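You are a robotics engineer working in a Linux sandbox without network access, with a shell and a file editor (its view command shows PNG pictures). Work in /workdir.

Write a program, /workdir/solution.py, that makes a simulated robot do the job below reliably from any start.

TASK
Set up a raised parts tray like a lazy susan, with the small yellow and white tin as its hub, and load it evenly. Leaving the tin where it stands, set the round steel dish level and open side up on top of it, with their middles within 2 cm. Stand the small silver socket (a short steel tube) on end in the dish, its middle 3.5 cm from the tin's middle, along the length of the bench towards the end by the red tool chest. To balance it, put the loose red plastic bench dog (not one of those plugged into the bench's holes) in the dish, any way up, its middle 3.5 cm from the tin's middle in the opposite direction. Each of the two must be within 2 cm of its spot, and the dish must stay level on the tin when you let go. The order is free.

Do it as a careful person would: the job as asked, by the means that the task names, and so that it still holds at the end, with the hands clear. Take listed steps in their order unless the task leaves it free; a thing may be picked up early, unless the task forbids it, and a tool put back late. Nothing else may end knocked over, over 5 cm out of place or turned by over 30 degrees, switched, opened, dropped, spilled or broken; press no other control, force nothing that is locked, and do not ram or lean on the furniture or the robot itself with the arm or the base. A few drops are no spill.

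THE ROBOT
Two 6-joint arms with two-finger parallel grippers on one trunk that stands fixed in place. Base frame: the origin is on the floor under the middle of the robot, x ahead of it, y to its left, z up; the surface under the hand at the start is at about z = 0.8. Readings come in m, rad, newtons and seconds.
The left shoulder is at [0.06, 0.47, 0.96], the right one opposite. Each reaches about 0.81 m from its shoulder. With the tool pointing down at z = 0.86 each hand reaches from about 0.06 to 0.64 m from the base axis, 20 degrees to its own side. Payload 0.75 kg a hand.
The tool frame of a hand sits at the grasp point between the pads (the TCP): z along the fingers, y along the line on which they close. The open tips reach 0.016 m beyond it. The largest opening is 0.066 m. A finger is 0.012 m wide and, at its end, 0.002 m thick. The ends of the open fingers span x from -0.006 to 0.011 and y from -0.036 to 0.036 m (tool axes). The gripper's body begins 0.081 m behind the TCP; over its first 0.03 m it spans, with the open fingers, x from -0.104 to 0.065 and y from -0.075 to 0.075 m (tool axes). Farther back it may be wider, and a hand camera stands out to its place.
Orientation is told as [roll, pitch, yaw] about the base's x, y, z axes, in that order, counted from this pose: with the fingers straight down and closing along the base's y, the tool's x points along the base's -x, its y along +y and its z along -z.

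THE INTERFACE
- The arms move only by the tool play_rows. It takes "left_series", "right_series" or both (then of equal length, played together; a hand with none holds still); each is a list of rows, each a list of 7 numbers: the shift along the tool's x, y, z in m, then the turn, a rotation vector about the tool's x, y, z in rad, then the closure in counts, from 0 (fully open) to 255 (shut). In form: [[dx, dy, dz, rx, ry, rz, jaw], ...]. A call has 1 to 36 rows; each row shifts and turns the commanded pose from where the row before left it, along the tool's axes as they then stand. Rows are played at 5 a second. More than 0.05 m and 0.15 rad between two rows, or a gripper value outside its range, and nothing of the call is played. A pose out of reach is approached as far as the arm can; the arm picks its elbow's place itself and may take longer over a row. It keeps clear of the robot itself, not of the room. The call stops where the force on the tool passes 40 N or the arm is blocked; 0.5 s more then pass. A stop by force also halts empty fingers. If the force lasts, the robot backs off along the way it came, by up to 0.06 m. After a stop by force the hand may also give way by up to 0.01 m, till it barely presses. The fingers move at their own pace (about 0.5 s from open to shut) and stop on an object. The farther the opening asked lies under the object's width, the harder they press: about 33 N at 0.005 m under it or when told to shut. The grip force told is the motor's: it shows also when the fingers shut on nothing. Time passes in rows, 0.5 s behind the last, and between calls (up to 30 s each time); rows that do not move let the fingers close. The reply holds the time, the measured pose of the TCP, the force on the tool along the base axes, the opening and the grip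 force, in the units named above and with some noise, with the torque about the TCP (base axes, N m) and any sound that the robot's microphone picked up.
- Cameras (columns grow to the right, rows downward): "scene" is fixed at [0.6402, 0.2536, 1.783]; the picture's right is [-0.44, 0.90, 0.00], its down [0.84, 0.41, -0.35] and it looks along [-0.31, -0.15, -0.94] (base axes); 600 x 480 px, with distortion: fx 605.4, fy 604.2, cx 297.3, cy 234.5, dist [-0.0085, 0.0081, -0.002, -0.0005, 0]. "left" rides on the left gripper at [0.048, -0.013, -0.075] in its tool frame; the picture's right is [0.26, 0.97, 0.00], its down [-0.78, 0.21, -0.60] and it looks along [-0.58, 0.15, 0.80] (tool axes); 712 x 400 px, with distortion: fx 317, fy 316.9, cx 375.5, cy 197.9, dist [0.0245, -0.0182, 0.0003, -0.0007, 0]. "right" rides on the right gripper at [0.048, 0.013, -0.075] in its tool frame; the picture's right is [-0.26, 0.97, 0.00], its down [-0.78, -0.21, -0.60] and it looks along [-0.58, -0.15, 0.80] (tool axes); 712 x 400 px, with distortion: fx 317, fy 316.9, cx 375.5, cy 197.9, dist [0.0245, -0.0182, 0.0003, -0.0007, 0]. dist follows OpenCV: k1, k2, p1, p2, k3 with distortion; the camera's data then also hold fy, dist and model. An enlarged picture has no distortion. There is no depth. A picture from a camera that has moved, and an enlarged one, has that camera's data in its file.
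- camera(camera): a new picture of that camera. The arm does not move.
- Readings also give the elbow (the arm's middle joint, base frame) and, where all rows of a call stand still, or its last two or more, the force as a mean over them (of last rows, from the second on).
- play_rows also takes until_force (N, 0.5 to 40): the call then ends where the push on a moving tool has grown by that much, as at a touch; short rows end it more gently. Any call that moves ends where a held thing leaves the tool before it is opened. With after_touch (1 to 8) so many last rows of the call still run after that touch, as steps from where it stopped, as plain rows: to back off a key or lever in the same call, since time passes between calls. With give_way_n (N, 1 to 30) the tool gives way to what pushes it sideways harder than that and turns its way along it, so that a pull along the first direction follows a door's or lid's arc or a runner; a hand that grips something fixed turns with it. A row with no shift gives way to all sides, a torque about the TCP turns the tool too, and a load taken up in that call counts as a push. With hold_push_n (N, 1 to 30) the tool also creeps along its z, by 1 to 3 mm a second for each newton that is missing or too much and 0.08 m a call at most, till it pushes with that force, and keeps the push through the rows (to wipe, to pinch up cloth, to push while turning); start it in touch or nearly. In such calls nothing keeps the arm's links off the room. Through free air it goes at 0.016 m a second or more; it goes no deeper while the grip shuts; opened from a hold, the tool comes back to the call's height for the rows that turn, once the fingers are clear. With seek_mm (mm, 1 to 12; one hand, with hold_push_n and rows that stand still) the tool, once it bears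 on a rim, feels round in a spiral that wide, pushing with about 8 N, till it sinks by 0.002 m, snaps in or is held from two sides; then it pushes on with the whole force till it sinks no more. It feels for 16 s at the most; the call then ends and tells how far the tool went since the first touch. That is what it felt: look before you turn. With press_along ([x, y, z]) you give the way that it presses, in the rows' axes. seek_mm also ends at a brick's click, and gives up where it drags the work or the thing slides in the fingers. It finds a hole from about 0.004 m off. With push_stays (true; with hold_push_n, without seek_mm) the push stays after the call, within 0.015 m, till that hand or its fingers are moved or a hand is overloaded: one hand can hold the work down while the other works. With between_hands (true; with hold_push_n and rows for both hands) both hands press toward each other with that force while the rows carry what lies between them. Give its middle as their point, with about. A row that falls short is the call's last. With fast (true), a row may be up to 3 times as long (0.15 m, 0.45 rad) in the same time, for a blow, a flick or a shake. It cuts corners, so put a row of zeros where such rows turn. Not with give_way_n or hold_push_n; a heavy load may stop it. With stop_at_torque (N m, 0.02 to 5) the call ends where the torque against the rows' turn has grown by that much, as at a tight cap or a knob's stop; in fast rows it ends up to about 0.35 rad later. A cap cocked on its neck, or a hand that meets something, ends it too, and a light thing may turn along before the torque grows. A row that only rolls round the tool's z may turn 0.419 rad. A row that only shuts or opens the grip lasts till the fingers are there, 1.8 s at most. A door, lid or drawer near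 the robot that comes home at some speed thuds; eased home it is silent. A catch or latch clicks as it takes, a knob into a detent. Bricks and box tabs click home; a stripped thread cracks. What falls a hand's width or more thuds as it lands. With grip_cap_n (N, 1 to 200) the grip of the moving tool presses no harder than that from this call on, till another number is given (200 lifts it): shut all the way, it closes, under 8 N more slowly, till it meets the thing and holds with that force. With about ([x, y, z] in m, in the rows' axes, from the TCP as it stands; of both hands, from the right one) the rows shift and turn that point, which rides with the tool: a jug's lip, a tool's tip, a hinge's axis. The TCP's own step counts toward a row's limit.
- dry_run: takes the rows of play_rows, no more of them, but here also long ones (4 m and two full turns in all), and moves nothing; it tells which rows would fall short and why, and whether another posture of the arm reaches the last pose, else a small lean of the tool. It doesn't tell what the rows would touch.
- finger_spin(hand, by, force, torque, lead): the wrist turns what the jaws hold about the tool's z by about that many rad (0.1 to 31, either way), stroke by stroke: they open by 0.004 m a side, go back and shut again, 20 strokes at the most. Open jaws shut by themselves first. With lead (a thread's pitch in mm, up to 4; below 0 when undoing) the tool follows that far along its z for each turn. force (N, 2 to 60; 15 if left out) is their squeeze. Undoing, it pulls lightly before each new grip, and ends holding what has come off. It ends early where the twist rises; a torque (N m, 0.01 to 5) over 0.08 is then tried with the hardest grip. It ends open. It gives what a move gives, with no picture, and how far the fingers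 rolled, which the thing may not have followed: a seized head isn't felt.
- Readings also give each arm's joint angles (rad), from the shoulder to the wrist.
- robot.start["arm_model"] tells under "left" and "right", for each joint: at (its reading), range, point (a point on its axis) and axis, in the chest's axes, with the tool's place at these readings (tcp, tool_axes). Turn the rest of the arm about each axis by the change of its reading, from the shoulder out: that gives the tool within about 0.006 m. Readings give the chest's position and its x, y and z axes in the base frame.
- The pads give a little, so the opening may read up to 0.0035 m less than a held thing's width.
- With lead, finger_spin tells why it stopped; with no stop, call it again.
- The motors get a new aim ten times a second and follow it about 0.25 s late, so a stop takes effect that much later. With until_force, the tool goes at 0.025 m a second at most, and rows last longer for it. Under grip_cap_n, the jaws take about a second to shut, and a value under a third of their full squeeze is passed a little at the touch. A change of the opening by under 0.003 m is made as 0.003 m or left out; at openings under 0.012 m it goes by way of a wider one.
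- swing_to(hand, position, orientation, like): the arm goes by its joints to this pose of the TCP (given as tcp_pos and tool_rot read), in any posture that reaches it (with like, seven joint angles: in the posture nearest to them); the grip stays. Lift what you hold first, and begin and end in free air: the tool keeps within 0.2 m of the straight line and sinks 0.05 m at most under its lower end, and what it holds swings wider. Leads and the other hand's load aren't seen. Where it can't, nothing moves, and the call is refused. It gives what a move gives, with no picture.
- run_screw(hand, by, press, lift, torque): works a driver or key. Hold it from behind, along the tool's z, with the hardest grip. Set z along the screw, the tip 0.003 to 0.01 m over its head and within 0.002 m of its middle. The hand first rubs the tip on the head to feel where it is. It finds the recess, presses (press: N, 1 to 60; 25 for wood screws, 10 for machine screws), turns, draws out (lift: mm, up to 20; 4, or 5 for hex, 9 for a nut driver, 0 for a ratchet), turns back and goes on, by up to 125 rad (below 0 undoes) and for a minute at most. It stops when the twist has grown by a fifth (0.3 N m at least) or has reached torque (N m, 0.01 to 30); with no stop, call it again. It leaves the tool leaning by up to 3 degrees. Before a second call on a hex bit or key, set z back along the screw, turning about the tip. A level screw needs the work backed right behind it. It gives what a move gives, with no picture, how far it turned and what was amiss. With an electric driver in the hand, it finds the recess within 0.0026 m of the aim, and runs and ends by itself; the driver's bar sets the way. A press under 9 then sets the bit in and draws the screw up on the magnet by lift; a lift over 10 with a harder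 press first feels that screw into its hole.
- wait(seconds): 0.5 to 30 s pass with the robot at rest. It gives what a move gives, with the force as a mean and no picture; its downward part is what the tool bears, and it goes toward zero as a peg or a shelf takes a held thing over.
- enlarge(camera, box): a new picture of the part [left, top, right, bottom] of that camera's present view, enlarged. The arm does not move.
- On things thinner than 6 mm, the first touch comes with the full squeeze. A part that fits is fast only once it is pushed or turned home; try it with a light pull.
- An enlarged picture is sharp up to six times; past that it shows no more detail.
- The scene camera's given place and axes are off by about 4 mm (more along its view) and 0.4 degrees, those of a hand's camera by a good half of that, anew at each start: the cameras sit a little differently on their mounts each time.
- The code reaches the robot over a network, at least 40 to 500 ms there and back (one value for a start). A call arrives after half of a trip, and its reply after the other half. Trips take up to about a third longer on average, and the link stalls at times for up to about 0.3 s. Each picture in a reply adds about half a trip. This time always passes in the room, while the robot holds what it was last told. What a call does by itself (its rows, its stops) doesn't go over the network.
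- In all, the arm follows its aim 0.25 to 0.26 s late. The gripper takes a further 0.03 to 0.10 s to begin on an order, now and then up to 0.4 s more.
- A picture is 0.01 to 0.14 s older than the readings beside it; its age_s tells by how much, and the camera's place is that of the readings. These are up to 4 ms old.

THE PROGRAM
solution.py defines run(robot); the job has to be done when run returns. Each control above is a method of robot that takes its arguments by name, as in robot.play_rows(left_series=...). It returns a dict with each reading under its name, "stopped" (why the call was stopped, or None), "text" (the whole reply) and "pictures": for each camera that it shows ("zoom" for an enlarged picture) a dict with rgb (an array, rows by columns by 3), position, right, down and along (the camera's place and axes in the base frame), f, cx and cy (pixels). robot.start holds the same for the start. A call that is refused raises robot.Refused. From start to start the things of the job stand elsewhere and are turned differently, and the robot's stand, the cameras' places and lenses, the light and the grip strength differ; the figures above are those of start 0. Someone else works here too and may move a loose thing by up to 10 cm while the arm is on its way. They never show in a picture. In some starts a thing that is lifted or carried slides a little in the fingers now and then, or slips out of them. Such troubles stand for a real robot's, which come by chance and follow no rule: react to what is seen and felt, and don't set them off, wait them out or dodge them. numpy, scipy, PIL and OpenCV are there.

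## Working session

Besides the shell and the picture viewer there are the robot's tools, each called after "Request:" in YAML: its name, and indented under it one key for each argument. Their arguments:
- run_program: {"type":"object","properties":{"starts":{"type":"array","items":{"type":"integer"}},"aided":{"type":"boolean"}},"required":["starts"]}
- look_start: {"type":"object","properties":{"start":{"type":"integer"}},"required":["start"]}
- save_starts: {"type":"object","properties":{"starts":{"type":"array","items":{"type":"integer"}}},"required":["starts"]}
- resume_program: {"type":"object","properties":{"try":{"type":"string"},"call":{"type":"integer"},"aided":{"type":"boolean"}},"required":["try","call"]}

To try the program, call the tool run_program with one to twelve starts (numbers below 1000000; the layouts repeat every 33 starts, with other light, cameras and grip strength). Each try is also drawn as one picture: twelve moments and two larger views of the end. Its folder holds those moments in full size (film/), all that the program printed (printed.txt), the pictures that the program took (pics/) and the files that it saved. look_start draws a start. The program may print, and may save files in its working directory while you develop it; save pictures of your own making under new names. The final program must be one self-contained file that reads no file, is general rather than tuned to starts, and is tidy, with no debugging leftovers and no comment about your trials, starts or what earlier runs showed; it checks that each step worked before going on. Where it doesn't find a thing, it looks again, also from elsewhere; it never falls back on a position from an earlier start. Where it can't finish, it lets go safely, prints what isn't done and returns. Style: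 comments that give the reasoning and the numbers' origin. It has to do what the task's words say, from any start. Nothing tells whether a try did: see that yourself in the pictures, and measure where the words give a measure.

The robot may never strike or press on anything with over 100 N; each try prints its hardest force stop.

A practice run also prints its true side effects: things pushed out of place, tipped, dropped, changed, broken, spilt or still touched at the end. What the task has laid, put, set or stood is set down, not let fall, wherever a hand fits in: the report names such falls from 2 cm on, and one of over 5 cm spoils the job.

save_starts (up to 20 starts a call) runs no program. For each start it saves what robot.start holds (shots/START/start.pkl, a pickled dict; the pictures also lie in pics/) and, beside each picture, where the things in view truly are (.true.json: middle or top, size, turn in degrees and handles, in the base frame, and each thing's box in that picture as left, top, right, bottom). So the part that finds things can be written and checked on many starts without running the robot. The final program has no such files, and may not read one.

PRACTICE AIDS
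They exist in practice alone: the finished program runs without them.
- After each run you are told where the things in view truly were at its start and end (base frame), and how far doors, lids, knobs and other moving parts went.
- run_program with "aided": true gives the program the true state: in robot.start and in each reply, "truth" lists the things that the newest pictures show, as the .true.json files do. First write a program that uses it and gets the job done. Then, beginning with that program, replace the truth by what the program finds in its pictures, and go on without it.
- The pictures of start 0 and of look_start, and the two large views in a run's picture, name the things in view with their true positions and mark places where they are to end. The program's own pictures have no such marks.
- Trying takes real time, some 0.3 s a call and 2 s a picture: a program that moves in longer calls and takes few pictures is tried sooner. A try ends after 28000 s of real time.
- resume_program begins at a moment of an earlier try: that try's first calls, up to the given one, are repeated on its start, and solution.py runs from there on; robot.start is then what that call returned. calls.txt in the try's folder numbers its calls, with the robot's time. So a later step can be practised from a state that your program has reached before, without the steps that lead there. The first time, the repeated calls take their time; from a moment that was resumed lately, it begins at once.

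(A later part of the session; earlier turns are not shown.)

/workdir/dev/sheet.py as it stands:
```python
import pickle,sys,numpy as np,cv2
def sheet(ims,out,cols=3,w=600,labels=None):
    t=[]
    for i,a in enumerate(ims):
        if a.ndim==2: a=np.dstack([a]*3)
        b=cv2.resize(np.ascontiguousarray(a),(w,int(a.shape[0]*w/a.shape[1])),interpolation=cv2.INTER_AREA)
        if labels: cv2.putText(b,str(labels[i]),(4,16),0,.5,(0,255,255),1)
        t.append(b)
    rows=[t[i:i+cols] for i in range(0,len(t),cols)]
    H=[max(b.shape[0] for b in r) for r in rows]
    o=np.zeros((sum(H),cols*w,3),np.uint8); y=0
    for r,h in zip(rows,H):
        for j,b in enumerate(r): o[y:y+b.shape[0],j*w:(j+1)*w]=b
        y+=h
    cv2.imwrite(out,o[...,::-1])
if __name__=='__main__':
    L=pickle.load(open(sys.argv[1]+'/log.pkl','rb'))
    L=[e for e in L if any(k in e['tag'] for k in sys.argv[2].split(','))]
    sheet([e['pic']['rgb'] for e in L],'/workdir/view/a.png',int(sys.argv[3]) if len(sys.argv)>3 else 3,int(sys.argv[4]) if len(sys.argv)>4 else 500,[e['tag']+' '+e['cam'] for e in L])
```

```bash
cd /workdir && cat src/4_plan.py src/5_job.py
```

```text
YAWS = np.arange(24) * np.pi / 12
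PLAY = 0.024                         # the fingers open this much wider than the thing
HOVER = 0.09                         # an approach begins this far back from the grasp
PLATFORM_FRONT, PLATFORM_TOP = 0.22, 0.85       # the slab that carries the arms


@dataclass
class Grasp:
    tool: Pose
    width: float                     # of the thing between the fingers

    @property
    def opening(self):
        return min(WIDEST, self.width + PLAY)


def grasps(thing):
    """Ways to pinch a thing, at all turns that suit its shape and at several tilts."""
    def pinch(point, axes, width):
        return Grasp(Pose(point - axes @ PINCH, axes), width)

    if thing.name == "dish":
        # Across the wall and along its slope, with the tips 7 mm above the floor.
        height = FLOOR_HEIGHT + 0.012
        radius = FLOOR_RADIUS + SHEET / 2 + 0.012 * np.tan(WALL_SLOPE)
        return [pinch(thing.place + turn(yaw * UP) @ [0, side * radius, height - DISH_HEIGHT / 2],
                      attitude(yaw, tilt, -side * WALL_SLOPE), SHEET)
                for yaw in YAWS for side in (1, -1) for tilt in np.radians([-15, 0, 15, 30])]
    if thing.name == "socket" and thing.lean < 0.5:
        lines = [(turn(yaw * UP)[:, 1], thing.place, 2 * SOCKET_RADIUS) for yaw in YAWS[:12]]
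    elif thing.name == "socket":
        lines = [(np.cross(UP, thing.axes[:, 2]), thing.place + 0.001 * UP, 2 * SOCKET_RADIUS)]
    else:
        head = thing.to_world(HEAD_MIDDLE)
        lines = [(thing.axes[:, 0], head, HEAD[0]), (thing.axes[:, 1], head, HEAD[1])]
    return [pinch(point, attitude(np.arctan2(line[1], line[0]) + half, tilt), width)
            for line, point, width in lines if abs(line[2]) < 0.25
            for half in (-np.pi / 2, np.pi / 2) for tilt in np.radians([-45, -30, -15, 0, 10, 20, 28, 36, 45, 52])]


def ways_up(name):
    """The thing's own directions that may point up once it is set down."""
    if name == "dish":
        return [UP]
    if name == "socket":
        return [UP, -UP]
    return [turn(half * UP) @ turn(rest).T @ UP for rest in RESTS["dog"] for half in (0, np.pi)]


def set_downs(held, spot, yaws):
    """Tool poses that stand a held thing on a spot, a point on the surface below its middle."""
    tools = []
    for up in {tuple(np.round(up, 6) + 0) for up in ways_up(held.name)}:
        now = FINGERS_DOWN @ held.axes @ up
        if now[2] > np.cos(np.radians(55)):
            level = turn(unit(np.cross(now, UP)) * np.arccos(min(1.0, now[2]))) @ FINGERS_DOWN
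            thing = Pose(np.zeros(3), level).carry(held)
            offset = thing.place * [1, 1, 0] + thing.foot * UP
            tools += [Pose(spot - yawed @ offset, yawed @ level) for yawed in turn(np.outer(yaws, UP))]
    return tools


def gaps(points, things):
    """From each point to the nearest of the bench, the robot's platform and these things."""
    platform = np.maximum(points[..., 0] - PLATFORM_FRONT, points[..., 2] - PLATFORM_TOP)
    return np.min([points[..., 2] - BENCH, platform] + [thing.distance(points) for thing in things], 0)


def pose_costs(hand, tools, opening, things):
    """How awkward it is to work at each pose; infinite if out of reach or without room.

    The costs are in rough units of risk: 1 for the edge of the arm's reach, for a tilt of
    40 degrees, or for a part of the hand that all but touches something.
    """
    strain = np.max([hand.strain([change(tool) for tool in tools]) for change in (
        lambda tool: tool, lambda tool: tool.shifted(0.03 * UP), lambda tool: tool.backed(HOVER))], 0)
    costs = np.full(len(tools), np.inf)
    able = np.flatnonzero(strain < 1)
    if len(able):
        places, axes = stacked([tools[i] for i in able])
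        points = hand_points(opening)
        room = np.min([gaps(placed(points - back * UP, places, axes), things) for back in (0, 0.015, 0.04)], 0)
        # The hand's body needs 8 mm more than the fingers do, and keeps 45 mm over the bench
        # where it can: the tools that lie about there are lower than that.
        room[:, -len(BODY):] -= 0.008
        low = ramp(placed(BODY, places, axes)[..., 2].min(1), BENCH + 0.045, BENCH + 0.015)
        tight = np.sum(ramp(room, 0.016, 0.002) ** 2, 1) / 12
        tilt = np.arccos(np.clip(-axes[:, 2, 2], -1, 1))
        costs[able] = np.where(room.min(1) > 0.001, strain[able] ** 2 + (tilt / 0.7) ** 2 + tight + low, np.inf)
    return costs


def route(hand, start, end, held, opening, things):
    """Poses from start to end that rise no more than needed to clear things; None if out of reach.

    Seen from above, the wrist goes straight, which keeps it within reach. The tool's slant
    changes evenly and apart from its yaw, so that a carried thing stays upright.
    """
    ends = []
    for pose, angles in zip((start, end), hand.angles([start, end])):
        _, _, z, w = Rotation.from_matrix(pose.axes @ FINGERS_DOWN).as_quat()
        yaw, near = 2 * np.arctan2(z, w), angles[0] - angles[5]
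        yaw = near + (yaw - near + np.pi) % (2 * np.pi) - np.pi          # the way round that the spin allows
        ends.append(np.r_[pose.backed(WRIST).place, yaw, turn_vector(turn(-yaw * UP) @ pose.axes @ FINGERS_DOWN)])
    change = np.abs(ends[1] - ends[0])
    count = int(max(np.linalg.norm(change[:3]) / 0.02, change[3:].sum() / 0.12)) + 2
    way = [Pose(x[:3], turn(x[3] * UP) @ turn(x[4:]) @ FINGERS_DOWN).backed(-WRIST) for x in np.linspace(*ends, count)]

    # The margin is 15 mm for a carried thing, which should stay low, and 25 mm for the hand's body.
    points = np.vstack([hand_points(opening)] + ([held.to_world(skin(held.name))] if held else []))
    margins = np.full(len(points), 0.015)
    margins[len(FINGER) * 12:len(FINGER) * 12 + len(BODY)] = 0.025
    lifts = np.arange(0, 0.2, 0.01)
    cloud = placed(points, *stacked(way))
    blocked = np.array([(gaps(cloud + lift * UP, things) < margins).any(1) for lift in lifts])
    need = np.max(blocked * (lifts[:, None] + 0.01), 0)
    # Rise a step early and sink a step late, and by no more than 3 cm a step.
    steps = np.abs(np.arange(count) - np.arange(count)[:, None])
    need = np.max(need - 0.03 * np.maximum(steps - 1, 0), 1)
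    poses = [pose.shifted(lift * UP) for pose, lift in zip(way, need)] + [end]
    return poses if hand.strain(poses[1:]).max() < 1.1 else None


def skin(name):
    """Points all over a thing, no more than 15 mm or so apart."""
    parts = [np.reshape(part, (2, -1, 3)) for part in PARTS[name]]
    return np.vstack([np.linspace(*part, 4).reshape(-1, 3) for part in parts])


def best_set_down(hand, start, held, opening, spot, things, limit=np.inf):
    """The cheapest tool pose that stands a held thing on a spot, and its cost; (None, inf) if none is under limit."""
    tools = set_downs(held, spot, YAWS)
    if tools:
        turning = np.abs(hand.angles(tools) - hand.angles([start]))[:, 3:].sum(1)
        costs = pose_costs(hand, tools, opening, things) + 0.05 * turning
        for i in np.argsort(costs)[:3]:
            if costs[i] < limit and route(hand, start, tools[i].shifted(0.02 * UP), held, opening - PLAY, things):
                return tools[i], costs[i]
    return None, np.inf


def grasp_costs(hand, thing, things):
    """A hand's feasible grasps on a thing, as (cost, grasp), cheapest first."""
    options = grasps(thing)
    costs = np.zeros(len(options))
    for opening in {grasp.opening for grasp in options}:
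        alike = [i for i, grasp in enumerate(options) if grasp.opening == opening]
        costs[alike] = pose_costs(hand, [options[i].tool for i in alike], opening, things + [thing]) + 10 * opening
    costs += 0.05 * np.abs(hand.angles([grasp.tool for grasp in options]) - hand.joints)[:, 3:].sum(1)
    return [(costs[i], options[i]) for i in np.argsort(costs) if costs[i] < np.inf]


@dataclass
class Plan:
    hand: Hand
    thing: Thing
    grasp: Grasp
    spot: np.ndarray
    cost: float
    final: bool = True               # False where the spot is only a halt on the bench


def best_plan(hands, thing, spot, things):
    """The cheapest way for one of these hands to take a thing to a spot, or None."""
    best = None
    for hand in hands:
        for cost, grasp in grasp_costs(hand, thing, things)[:40]:
            limit = (best.cost if best else np.inf) - cost
            if limit > 0:
                tool, more = best_set_down(hand, grasp.tool.shifted(0.02 * UP), grasp.tool.relative(thing),
                                           grasp.opening, spot, things, limit)
                if tool:
                    best = Plan(hand, thing, grasp, spot, cost + more)
    return best
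# The robot stands at the bench's long edge, and the red tool chest is at the end on its left.
TO_CHEST = np.array([0.0, 1.0, 0.0])
OFFSETS = {"dish": 0 * TO_CHEST, "socket": SPOT_RADIUS * TO_CHEST, "dog": -SPOT_RADIUS * TO_CHEST}
LOADS = ("socket", "dog")


class Job:
    def __init__(self, robot):
        self.robot = robot
        self.overview = View(robot.start["pictures"]["scene"])
        self.grain = GrainMap()
        self.hands = [Hand(robot, side, self.grain) for side in ("left", "right")]
        self.things = {}                 # each thing as last seen
        self.close_ups = {}              # the scene camera's last close-up of each

    def others(self, name):
        return [thing for thing in self.things.values() if thing.name != name]

    def spot(self, name):
        """Where a thing belongs: the point of the tin's top or the dish's floor under its middle."""
        tin = self.things["tin"]
        return tin.place + OFFSETS[name] + UP * (TIN_HEIGHT / 2 + (name != "dish") * FLOOR_HEIGHT)

    def is_done(self, name):
        """Whether a thing is at its spot, with 6 mm of the tolerance kept for the error of measuring it."""
        thing, spot = self.things[name], self.spot(name)
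        return (apart(thing.place, spot) < TOLERANCE - 0.006 and abs(thing.foot - spot[2]) < 0.01
                and (name == "dog" or thing.lean < 0.1))

    # Finding things

    def enlarge(self, centre, factor):
        size = np.array([self.overview.width, self.overview.height])
        box = np.rint(size / factor)
        corner = np.clip(np.rint(centre - box / 2), 0, size - box)
        return View(self.robot.enlarge(camera="scene", box=[int(v) for v in (*corner, *corner + box)])["pictures"]["zoom"])

    def tiles(self):
        """Threefold enlargements of the bench within reach; they also go into the grain map."""
        size = np.array([self.overview.width, self.overview.height])
        views = []
        for i, j in np.ndindex(3, 3):
            pixels = (np.array(list(np.ndindex(5, 5))) / 4 + (i, j)) * size / 3
            x, y, _ = self.overview.on_level(pixels, BENCH).T
            if np.any((x > 0.28) & (x < 0.7) & (np.abs(y) < 0.65)):
                views.append(self.enlarge(pixels.mean(0), 2.9))
                self.grain.add(views[-1])
        return views

    def supports(self, name, view, near):
        """The heights of the surfaces that a thing seen towards near may stand on."""
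        below = self.things.get("tin" if name == "dish" else "dish") if name != "tin" else None
        if below:
            height = below.top if name == "dish" else below.foot + FLOOR_HEIGHT
            if apart(view.on_level(view.project(near), height + 0.02), below.place) < FLOOR_RADIUS:
                return [height]
        return [BENCH]

    def inspect(self, name, near):
        """The best fit of a thing in a new close-up of a place."""
        view = self.enlarge(self.overview.project(near), 3.5 if name == "dish" else 6)
        thing = max((fit_resting(name, [view], near, support, 0.005) for support in self.supports(name, view, near)),
                    key=lambda thing: thing.fit)
        if thing.fit > SEEN[name]:
            self.close_ups[name] = view
        return thing

    def survey(self):
        """Find all four things afresh: first where they last were, then anywhere."""
        tiles = None
        for name in ("dish", "tin", "socket", "dog"):
            if name == "tin" and self.things["dish"].foot > BENCH + 0.03:
                continue                 # it is under the dish
            found = [self.inspect(name, self.things[name].place)] if name in self.things else []
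            if not found or found[0].fit < SEEN[name]:
                tiles = tiles or self.tiles()
                for near in sightings(name, tiles, BENCH, 6):
                    found.append(self.inspect(name, near))
                    if found[-1].fit > SURE[name]:
                        break
            best = max(found, key=lambda thing: thing.fit, default=None)
            if not best or best.fit < SEEN[name]:
                raise Setback(f"the {name} is not to be seen")
            self.things[name] = best

    # Choosing the next move

    def next_plan(self):
        for name in ("dish",) + LOADS:
            if not self.is_done(name):
                plan = best_plan(self.hands, self.things[name], self.spot(name), self.others(name))
                if not plan:
                    raise Setback(f"no hand can take the {name} to its spot")
                return plan
        return None

    # Moving

    def travel(self, hand, goal, speed=0.2):
        things = self.others(hand.held.name if hand.held else None)
        poses = route(hand, hand.pose, goal, hand.held, hand.opening, things)
        if poses:
            hand.follow(poses, speed)
        elif hand.held:
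            raise Setback(f"there is no way for the {hand.held.name}")
        else:
            raise Setback(f"there is no way for the {hand.side} hand")

    def park(self, hand):
        """Fold an arm back over the platform, out of the scene camera's view and the other arm's way."""
        inward = -np.sign(hand.shoulder[1])
        rest = Pose(hand.shoulder + [0, 0.25 * inward, 0.09], attitude(inward * np.pi / 2))
        if apart(hand.pose.place, rest.place) > 0.04:
            if hand.pose.place[2] < BENCH + 0.19 or self.things:
                self.travel(hand, rest)
            hand.swing(rest)

    def confirm(self, thing, view):
        """Fit a resting thing to a new picture; it must still be where it was."""
        twist = (0, 0, 0.08 if thing.name == "dog" or thing.lean > 0.5 else 0)
        seen = refine(thing, [view], (0.003, 0.003, 0), twist)
        if seen.fit < SEEN[thing.name] or apart(seen.place, thing.place) > 0.01:
            raise Setback(f"the {thing.name} is not where it was")
        self.things[thing.name] = seen
        return seen

    def pick(self, plan):
        hand, name = plan.hand, plan.thing.name
        hand.set_opening(WIDEST)
        self.travel(hand, plan.grasp.tool.backed(HOVER))
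        view = hand.look()
        if not hand.located:
            raise Setback(f"the {hand.side} hand's picture does not match the bench")

        # Seen from two sides, the way the thing rests is certain; and the arm's errors are now known.
        thing = fit_resting(name, [self.close_ups[name], view], plan.thing.place, plan.thing.foot, 0.003)
        thing = self.confirm(thing, view)
        plan = best_plan([hand], thing, plan.spot, self.others(name))
        if not plan:
            raise Setback(f"the {hand.side} hand cannot take the {name}")
        grip = thing.relative(plan.grasp.tool)
        hand.set_opening(plan.grasp.opening)
        self.travel(hand, plan.grasp.tool.backed(0.06), 0.1)
        for distance in (0.03, 0):
            thing = self.confirm(thing, hand.look())
            hand.move(thing.carry(grip).backed(distance), 0.05)
        thing = self.confirm(thing, hand.look())
        if np.linalg.norm(hand.pose.place - thing.carry(grip).place) > 0.003:
            hand.move(thing.carry(grip), 0.03)

        # Closing slowly, the first finger to touch slides the thing to the middle and does not tip it.
        hand.set_opening(plan.grasp.width, 0.004)
        hand.set_opening(0)
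        if abs(hand.opening - plan.grasp.width) > 0.006:
            raise Setback(f"the fingers have not closed on the {name}")
        thing = self.confirm(thing, hand.look())
        hand.held = hand.pose.relative(thing)
        hand.follow([hand.pose.shifted(0.02 * UP)], 0.05)
        self.check_hold(hand)
        return plan

    def check_hold(self, hand):
        """See whether the held thing has slid or turned between the fingers, and if so, how."""
        view = hand.look()
        thing, pinch = hand.pose.carry(hand.held), hand.pose.carry(Pose(PINCH))
        droop = 0.06 if thing.name == "dish" else 0.02
        still = refine(thing, [view], (0.0004, 0.0004, 0.0004), (0.006, 0.006, 0.006), pinch, 5)
        slid = refine(thing, [view], (0.003, 0.0005, 0.004), (droop, 0.12, 0.01), pinch, 14)
        if max(still.fit, slid.fit) < SEEN[thing.name]:
            raise Setback(f"the {thing.name} is not in the fingers as it was")
        if slid.fit > 1.2 * still.fit:
            hand.held = hand.pose.relative(slid)
        return view

    def set_down(self, hand, spot, opening):
        name = hand.held.name
        tool, _ = best_set_down(hand, hand.pose, hand.held, opening, spot, self.others(name))
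        if not tool:
            raise Setback(f"the {hand.side} hand cannot set the {name} down")
        self.travel(hand, tool.shifted(0.025 * UP), 0.12)
        for height in (0.014, 0.005):
            self.check_hold(hand)
            tool = min(set_downs(hand.held, spot, YAWS), key=tool.angle_to)
            hand.move(tool.shifted(height * UP), 0.03)
        for depth in (0.001, -0.002, -0.005, -0.008):
            hand.follow([tool.shifted(depth * UP)], 0.02, learn=0)
            if hand.pose.place[2] > tool.place[2] + depth + 0.003:
                break
        self.check_hold(hand)
        self.things[name] = hand.pose.carry(hand.held).set_on(spot[2])
        hand.held = None
        hand.set_opening(opening, 0.004)
        hand.follow([hand.pose.backed(distance) for distance in (0.01, 0.03, 0.06)], 0.06)

    def run(self):
        for _ in range(5):
            try:
                for hand in self.hands:
                    self.park(hand)
                self.survey()
                plan = self.next_plan()
                if not plan:
                    print("The dish is on the tin, with the socket and the dog at their spots.")
                    return
                plan = self.pick(plan)
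                self.set_down(plan.hand, plan.spot, plan.grasp.opening)
            except Setback as setback:
                print(f"Setback: {setback}.")
                for hand in self.hands:
                    if hand.held:
                        return
                    if hand.pose.place[2] < 1.0:
                        hand.set_opening(min(WIDEST, hand.opening + 0.01))
                        hand.follow([hand.pose.backed(0.06)], 0.06)


def run(robot):
    Job(robot).run()
```

```bash
cd /workdir && cat dev/build.py dev/harness.py dev/show.py; cat solution.py
```

```text
import glob,sys
src='\n\n'.join(open(f).read().rstrip('\n')+'\n' for f in sorted(glob.glob('/workdir/src/[0-9]_*.py')))
open('/workdir/dev/sol.py','w').write(src)
if len(sys.argv)>1:
    open('/workdir/solution.py','w').write(src if sys.argv[1]=='final' else "import sys; sys.path.insert(0,'/workdir/dev')\nfrom harness import run\n")
"""Runs dev/sol.py with recording: trace.txt (text), log.pkl (pictures, fits, truth)."""
import sys, os, time, pickle, traceback, shutil, importlib.util
import numpy as np, cv2
shutil.copy('/workdir/dev/sol.py','sol_used.txt')
spec=importlib.util.spec_from_file_location('sol','/workdir/dev/sol.py'); sol=importlib.util.module_from_spec(spec); sys.modules['sol']=sol; spec.loader.exec_module(sol)
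from sol import *
np.set_printoptions(precision=1,suppress=True,linewidth=200)
N=dict(dish='steel parts dish',tin='small wax polish tin',socket='thirteen millimetre socket',dog='bench dog')
LOG=[]; OUT=open('trace.txt','w'); S=dict(truth={},t=0,pic=0,calls=0,depth=0)
def say(*a): print(f"[{S['t']:5.1f} c{S['calls']} p{S['pic']}]",*a,file=OUT,flush=True)
def mm(v): return np.round(np.asarray(v)*1e3,1)
class Rec:
    def __init__(s,robot): s.r=robot; s.start=robot.start; s.Refused=robot.Refused; s.note(robot.start)
    def note(s,r):
        S['t']=r.get('time',S['t'])
        for t in r.get('truth',[]): S['truth'][t['name']]=dict(t,at=S['pic'])
    def __getattr__(s,name):
        def call(**kw):
            r=getattr(s.r,name)(**kw); S['calls']+=1
            if r.get('pictures'):
                S['pic']+=1; k,p=next(iter(r['pictures'].items()))
                s.note(r); LOG.append(dict(kind='pic',n=S['pic'],cam=kw.get('camera'),zoom=k=='zoom',pic=dict(p,rgb=cv2.imencode('.png',np.asarray(p['rgb']))[1]),truth=dict(S['truth']),t=S['t']))
            else: s.note(r)
            if r.get('stopped'): say('STOPPED',r['stopped'])
            for line in r['text'].split('\n'):
                if 'sound' in line or 'heard' in line: say('SOUND',line)
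            return r
        return call
def truth(name):
    t=S['truth'].get(N[name]); return t
def tdesc(th):
    t=truth(th.name)
    o=f"{th.name} fit {th.fit:.2f} at {mm(th.place)} foot {mm(th.foot)} lean {np.degrees(th.lean):.1f}"
    if t: o+=f" | true{'' if t['at']==S['pic'] else '(old)'} d {mm(th.place-t['centre'])} foot {t['foot_top_z'][0]*1e3:.0f} tilt {t['tilt']}"
    return o
def wrap(obj,name,after,before=None):
    f=getattr(obj,name)
    def g(*a,**k):
        b=before(*a,**k) if before else None
        r=f(*a,**k); after(r,b,*a,**k); return r
    setattr(obj,name,g)
def rec_fit(th,tag,views): LOG.append(dict(kind='fit',n=S['pic'],tag=tag,name=th.name,place=th.place,axes=th.axes,fit=th.fit,cam=(views[-1].pose.place,views[-1].pose.axes)))
def enter(*a,**k): S['depth']+=1
def a_rest(r,b,name,views,*a,**k): S['depth']-=1; say('  rest',tdesc(r)); rec_fit(r,'rest',views)
def a_ref(r,b,thing,views,*a,**k):
    if not S['depth']: say('  fit',tdesc(r),'moved',mm(r.place-thing.place),f'{np.degrees(r.angle_to(thing)):.1f}'); rec_fit(r,'fit',views)
wrap(sol,'fit_resting',a_rest,enter); wrap(sol,'refine',a_ref)
def a_look(r,b,h,*a,**k):
    say(f' look {h.side} located {h.located} pose {mm(h.pose.place)} jump {mm(h.pose.place-b.place)} {np.degrees(h.pose.angle_to(b)):.1f}deg errors {mm(h.errors)}')
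    LOG.append(dict(kind='look',n=S['pic'],side=h.side,located=h.located,pose=(h.pose.place,h.pose.axes),mount=(h.mount.place,h.mount.axes),opening=h.opening,joints=h.joints,errors=h.errors,held=h.held and (h.held.name,h.held.place,h.held.axes)))
wrap(Hand,'look',a_look,lambda h,*a,**k:h.pose)
def a_follow(r,b,h,poses,*a,**k):
    say(f' follow {h.side} n {len(poses)} to {mm(poses[-1].place)} err {mm(h.pose.place-poses[-1].place)} {np.degrees(h.pose.angle_to(poses[-1])):.1f}deg q {np.round(h.joints,2).tolist()} sag {mm(h.sag).round().astype(int).tolist()}')
    LOG.append(dict(kind='move',side=h.side,before=b,goal=h.angles(poses),joints=h.joints,aim=h.inverse([h.aim])[0],sag=h.sag,held=h.held and h.held.name))
wrap(Hand,'follow',a_follow,lambda h,*a,**k:(h.joints,h.inverse([h.aim])[0]))
wrap(Hand,'set_opening',lambda r,b,h,o,*a,**k:say(f' jaw {h.side} {o*1e3:.0f} -> {h.opening*1e3:.1f} force {h.squeeze}'))
def a_hold(r,b,job,h,*a,**k):
    if h.held: say(f'  held {mm(h.held.place)} axis {np.round(h.held.axes[:,2],3).tolist()} width {h.opening*1e3:.1f}')
wrap(Job,'check_hold',a_hold)
def a_plan(p,b,job):
    if p: say(f'PLAN {p.thing.name} {p.hand.side} cost {p.cost:.2f} final {p.final} spot {mm(p.spot)} tilt {np.degrees(np.arccos(-p.grasp.tool.axes[2,2])):.0f} width {p.grasp.width}')
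wrap(Job,'next_plan',a_plan)
for n in ('survey','pick','set_down'): wrap(Job,n,lambda *a,**k:None,lambda *a,n=n,**k:say(n.upper()))
def both(*a): say('PRINT',*a); print(*a)
sol.print=both
def run(robot):
    t=time.time(); c=time.process_time()
    try:
        if os.path.exists('/workdir/dev/scenario.py'):
            g=dict(globals()); exec(open('/workdir/dev/scenario.py').read(),g); g['scenario'](Rec(robot))
        else: sol.run(Rec(robot))
    except Exception: say(traceback.format_exc()); print(traceback.format_exc()[-600:])
    finally:
        pickle.dump(LOG,open('log.pkl','wb')); print(f"sim {S['t']:.0f}s real {time.time()-t:.0f}s cpu {time.process_time()-c:.0f}s pics {S['pic']}")
"""show.py RUN n,n,a-b [cols] [width]: the logged pictures with the fits drawn in."""
import sys; sys.path.insert(0,'/workdir/dev')
from sol import *
import pickle,glob
from sheet import sheet
def load(run):
    d=run if run.startswith('runs') else sorted(glob.glob(f'/workdir/runs/{run}*'))[-1]
    return pickle.load(open(d+'/log.pkl','rb'))
def picture(e): return dict(e['pic'],rgb=cv2.imdecode(e['pic']['rgb'],1))
def draw(im,v,th,col=(0,255,0)):
    if th.name=='dish': L=[ring(DISH_RADIUS,DISH_HEIGHT/2-.0005,90),ring(FLOOR_RADIUS,FLOOR_HEIGHT-DISH_HEIGHT/2,90)]
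    elif th.name=='tin': L=[ring(TIN_RADIUS,TIN_HEIGHT/2,60),ring(STICKER_RADIUS,STICKER_HEIGHT-TIN_HEIGHT/2)]
    elif th.name=='socket': L=[ring(SOCKET_RADIUS,h*SOCKET_HEIGHT/2) for h in(1,-1)]
    else: L=[]
    P=[v.project(th.to_world(l)) for l in L] or [cv2.convexHull(v.project(th.to_world(p)).astype(np.float32)) for p in PARTS['dog']]
    for p in P: cv2.polylines(im,[np.clip(p*16,-1e6,1e6).astype(np.int32)],True,col,1,16,4)
def numbers(a): return [n for part in a.split(',') for n in (range(int(part.split('-')[0]),int(part.split('-')[-1])+1))]
def view_of(L,n):
    e=[e for e in L if e['kind']=='pic' and e['n']==n][0]; v=View(picture(e))
    k=[k for k in L if k['kind']=='look' and k['n']==n]
    if k:
        k=k[0]; v.pose=Pose(*k['mount'])
        for f in(1,-1):
            for part in finger_hulls(k['opening'],f): v.hide(part)
        v.pose=Pose(*k['pose']).carry(Pose(*k['mount']))
    return v,e,k
if __name__=='__main__':
    L=load(sys.argv[1]); ims=[];lab=[]
    for n in numbers(sys.argv[2]):
        e=[e for e in L if e['kind']=='pic' and e['n']==n]
        if not e: continue
        v=View(picture(e[0])); im=np.uint8(255*(v.rgb/255)**.75); t=str(n)
        for f in [f for f in L if f['kind']=='fit' and f['n']==n][-3:]:
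            draw(im,v.seen_from(Pose(*f['cam'])),Thing(f['place'],f['axes'],f['name'])); t+=f" {f['name']} {f['fit']:.2f}"
        ims.append(im); lab.append(t)
    sheet(ims,'/workdir/view/a.png',int(sys.argv[3]) if len(sys.argv)>3 else 3,int(sys.argv[4]) if len(sys.argv)>4 else 500,lab)
import sys; sys.path.insert(0,'/workdir/dev')
from harness import run
```

```bash
cd /workdir && ls runs/008_start2; head -5 runs/008_start2/trace.txt; ls dev/scenario.py; python dev/build.py stub
```

```text
calls.txt
film
film.png
id.pkl
log.pkl
pics
printed.txt
sol_used.txt
solution.py
trace.txt
[  4.2 c1 p0]  follow left n 16 to [  60.1  220.  1050.2] err [-0.8  2.3  3.4] 0.9deg q [-1.58, -0.18, 1.77, 0.01, 1.54, -0.02] trail [ 10.  -10.1   4.7  -7.5   0.1  17.5]
[  8.2 c2 p0]  follow right n 17 to [  60.1 -220.  1050.2] err [-2.2 -1.8  3.3] 1.3deg q [1.59, -0.18, 1.78, -0.02, 1.53, 0.02] trail [-7.5 -7.2  1.9 16.4  6.9 -7.5]
[106.6 c67 p0]  follow left n 26 to [  60.1  220.  1050.2] err [-0.2 -3.5 -2.8] 1.0deg q [-1.59, -0.15, 1.77, 0.02, 1.52, -0.01] trail [ 11.2 -33.5 -11.5  -7.5  19.7  11. ]
[157.9 c102 p0] STOPPED stopped in row 4 (right hand): the force on the tool passed its limit at 40 N (the readings are from after the stop); the commanded pose is now the measured one
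[205.4 c132 p0]  follow right n 26 to [  60.1 -220.  1050.2] err [-0.1  3.4 -6.2] 1.6deg q [1.59, -0.15, 1.78, -0.03, 1.51, 0.02] trail [ -7.5 -36.6 -20.3  17.5  22.5  -7.5]ls: cannot access 'dev/scenario.py': No such file or directory
```

Request:
run_program:
  starts: [2,3,5]
  aided: true

```text
start 2: the program ran to its end; ended at 197 s after 134 calls; force stops 0; side effects: none; picture: runs/009_start2/film.png
truly, at the start (base frame, m): steel parts dish middle [0.434, 0.326, 0.821], turned -11.0 degrees; small wax polish tin middle [0.335, 0.044, 0.836], turned -90.0 degrees; thirteen millimetre socket middle [0.491, -0.207, 0.814], turned 2.0 degrees; bench dog middle [0.453, -0.124, 0.82], turned -46.0 degrees; left vice crank middle [0.353, -0.001, 0.739], turned to 0.0 degrees (shut -144.0, open 4680.0); marker cap middle [0.605, 0.215, 0.81], turned 5.0 degrees; marker pen middle [0.6, 0.266, 0.809], turned 5.0 degrees; vice jaw middle [0.676, -0.317, 0.789], slid to 0.0 (shut -0.002, open 0.065)
truly, at the end (base frame, m): steel parts dish middle [0.336, 0.042, 0.893], turned -40.0 degrees; small wax polish tin middle [0.335, 0.044, 0.836], turned -90.0 degrees; thirteen millimetre socket middle [0.343, 0.085, 0.9], turned -75.0 degrees; bench dog middle [0.336, 0.01, 0.906], turned 60.0 degrees
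truly, parts that move: left vice crank turns from -144 (shut) to 4680 (open) degrees: 0 at the start, 0 to 0 on the way, 0 at the end; vice jaw slides from -2 (shut) to 65 (open) mm: 0 at the start, 0 to 0 on the way, 0 at the end
Setback: the dish is not where it was.
The dish is on the tin, with the socket and the dog at their spots.
sim 196s real 240s cpu 39s pics 56

start 3: the program ran to its end; ended at 46 s after 33 calls; force stops 0; side effects: dish is still touched; picture: runs/009_start3/film.png
truly, at the start (base frame, m): steel parts dish middle [0.37, 0.351, 0.821], turned 87.0 degrees; small wax polish tin middle [0.338, 0.083, 0.836], turned -90.0 degrees; thirteen millimetre socket middle [0.52, -0.081, 0.814], turned -7.0 degrees; bench dog middle [0.337, 0.004, 0.82], turned -66.0 degrees; left vice crank middle [0.353, -0.001, 0.739], turned to 0.0 degrees (shut -144.0, open 4680.0); marker pen middle [0.6, 0.266, 0.809], turned 5.0 degrees; marker cap middle [0.605, 0.215, 0.81], turned 5.0 degrees; sanding block middle [0.625, 0.405, 0.815], turned -82.0 degrees
truly, at the end (base frame, m): steel parts dish middle [0.336, 0.088, 0.9], turned 43.0 degrees; small wax polish tin middle [0.338, 0.083, 0.836], turned -90.0 degrees; thirteen millimetre socket middle [0.52, -0.081, 0.814], turned -7.0 degrees; bench dog middle [0.337, 0.004, 0.82], turned -66.0 degrees; left vice crank middle [0.353, -0.001, 0.739], turned to 0.0 degrees (shut -144.0, open 4680.0); marker cap middle [0.605, 0.215, 0.81], turned 5.0 degrees; marker pen middle [0.6, 0.266, 0.809], turned 5.0 degrees
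truly, parts that move: left vice crank turns from -144 (shut) to 4680 (open) degrees: 0 at the start, 0 to 0 on the way, 0 at the end
Setback: the dish is not in the fingers as it was.
sim 45s real 64s cpu 13s pics 19

start 5: the program ran to its end; ended at 157 s after 109 calls; force stops 0; side effects: none; picture: runs/009_start5/film.png
truly, at the start (base frame, m): steel parts dish middle [0.443, 0.061, 0.821], turned -129.0 degrees; small wax polish tin middle [0.354, -0.108, 0.836], turned -90.0 degrees; thirteen millimetre socket middle [0.515, -0.279, 0.814], turned 73.0 degrees; bench dog middle [0.336, -0.379, 0.82], turned -77.0 degrees; left vice crank middle [0.353, 0.049, 0.739], turned to 0.0 degrees (shut -144.0, open 4680.0); right vice crank middle [0.353, -0.582, 0.739], turned to 0.0 degrees (shut -144.0, open 4680.0); vice jaw middle [0.676, -0.267, 0.789], slid to 0.0 (shut -0.002, open 0.065)
truly, at the end (base frame, m): steel parts dish middle [0.354, -0.101, 0.893], turned -137.0 degrees; small wax polish tin middle [0.356, -0.105, 0.836], turned -93.0 degrees; thirteen millimetre socket middle [0.352, -0.079, 0.9], turned 133.0 degrees; bench dog middle [0.355, -0.142, 0.906], turned -90.0 degrees
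truly, parts that move: left vice crank turns from -144 (shut) to 4680 (open) degrees: 0 at the start, 0 to 0 on the way, 0 at the end; right vice crank turns from -144 (shut) to 4680 (open) degrees: 0 at the start, 0 to 0 on the way, 0 at the end; vice jaw slides from -2 (shut) to 65 (open) mm: 0 at the start, 0 to 0 on the way, 0 at the end
The dish is on the tin, with the socket and the dog at their spots.
sim 156s real 202s cpu 36s pics 48
```

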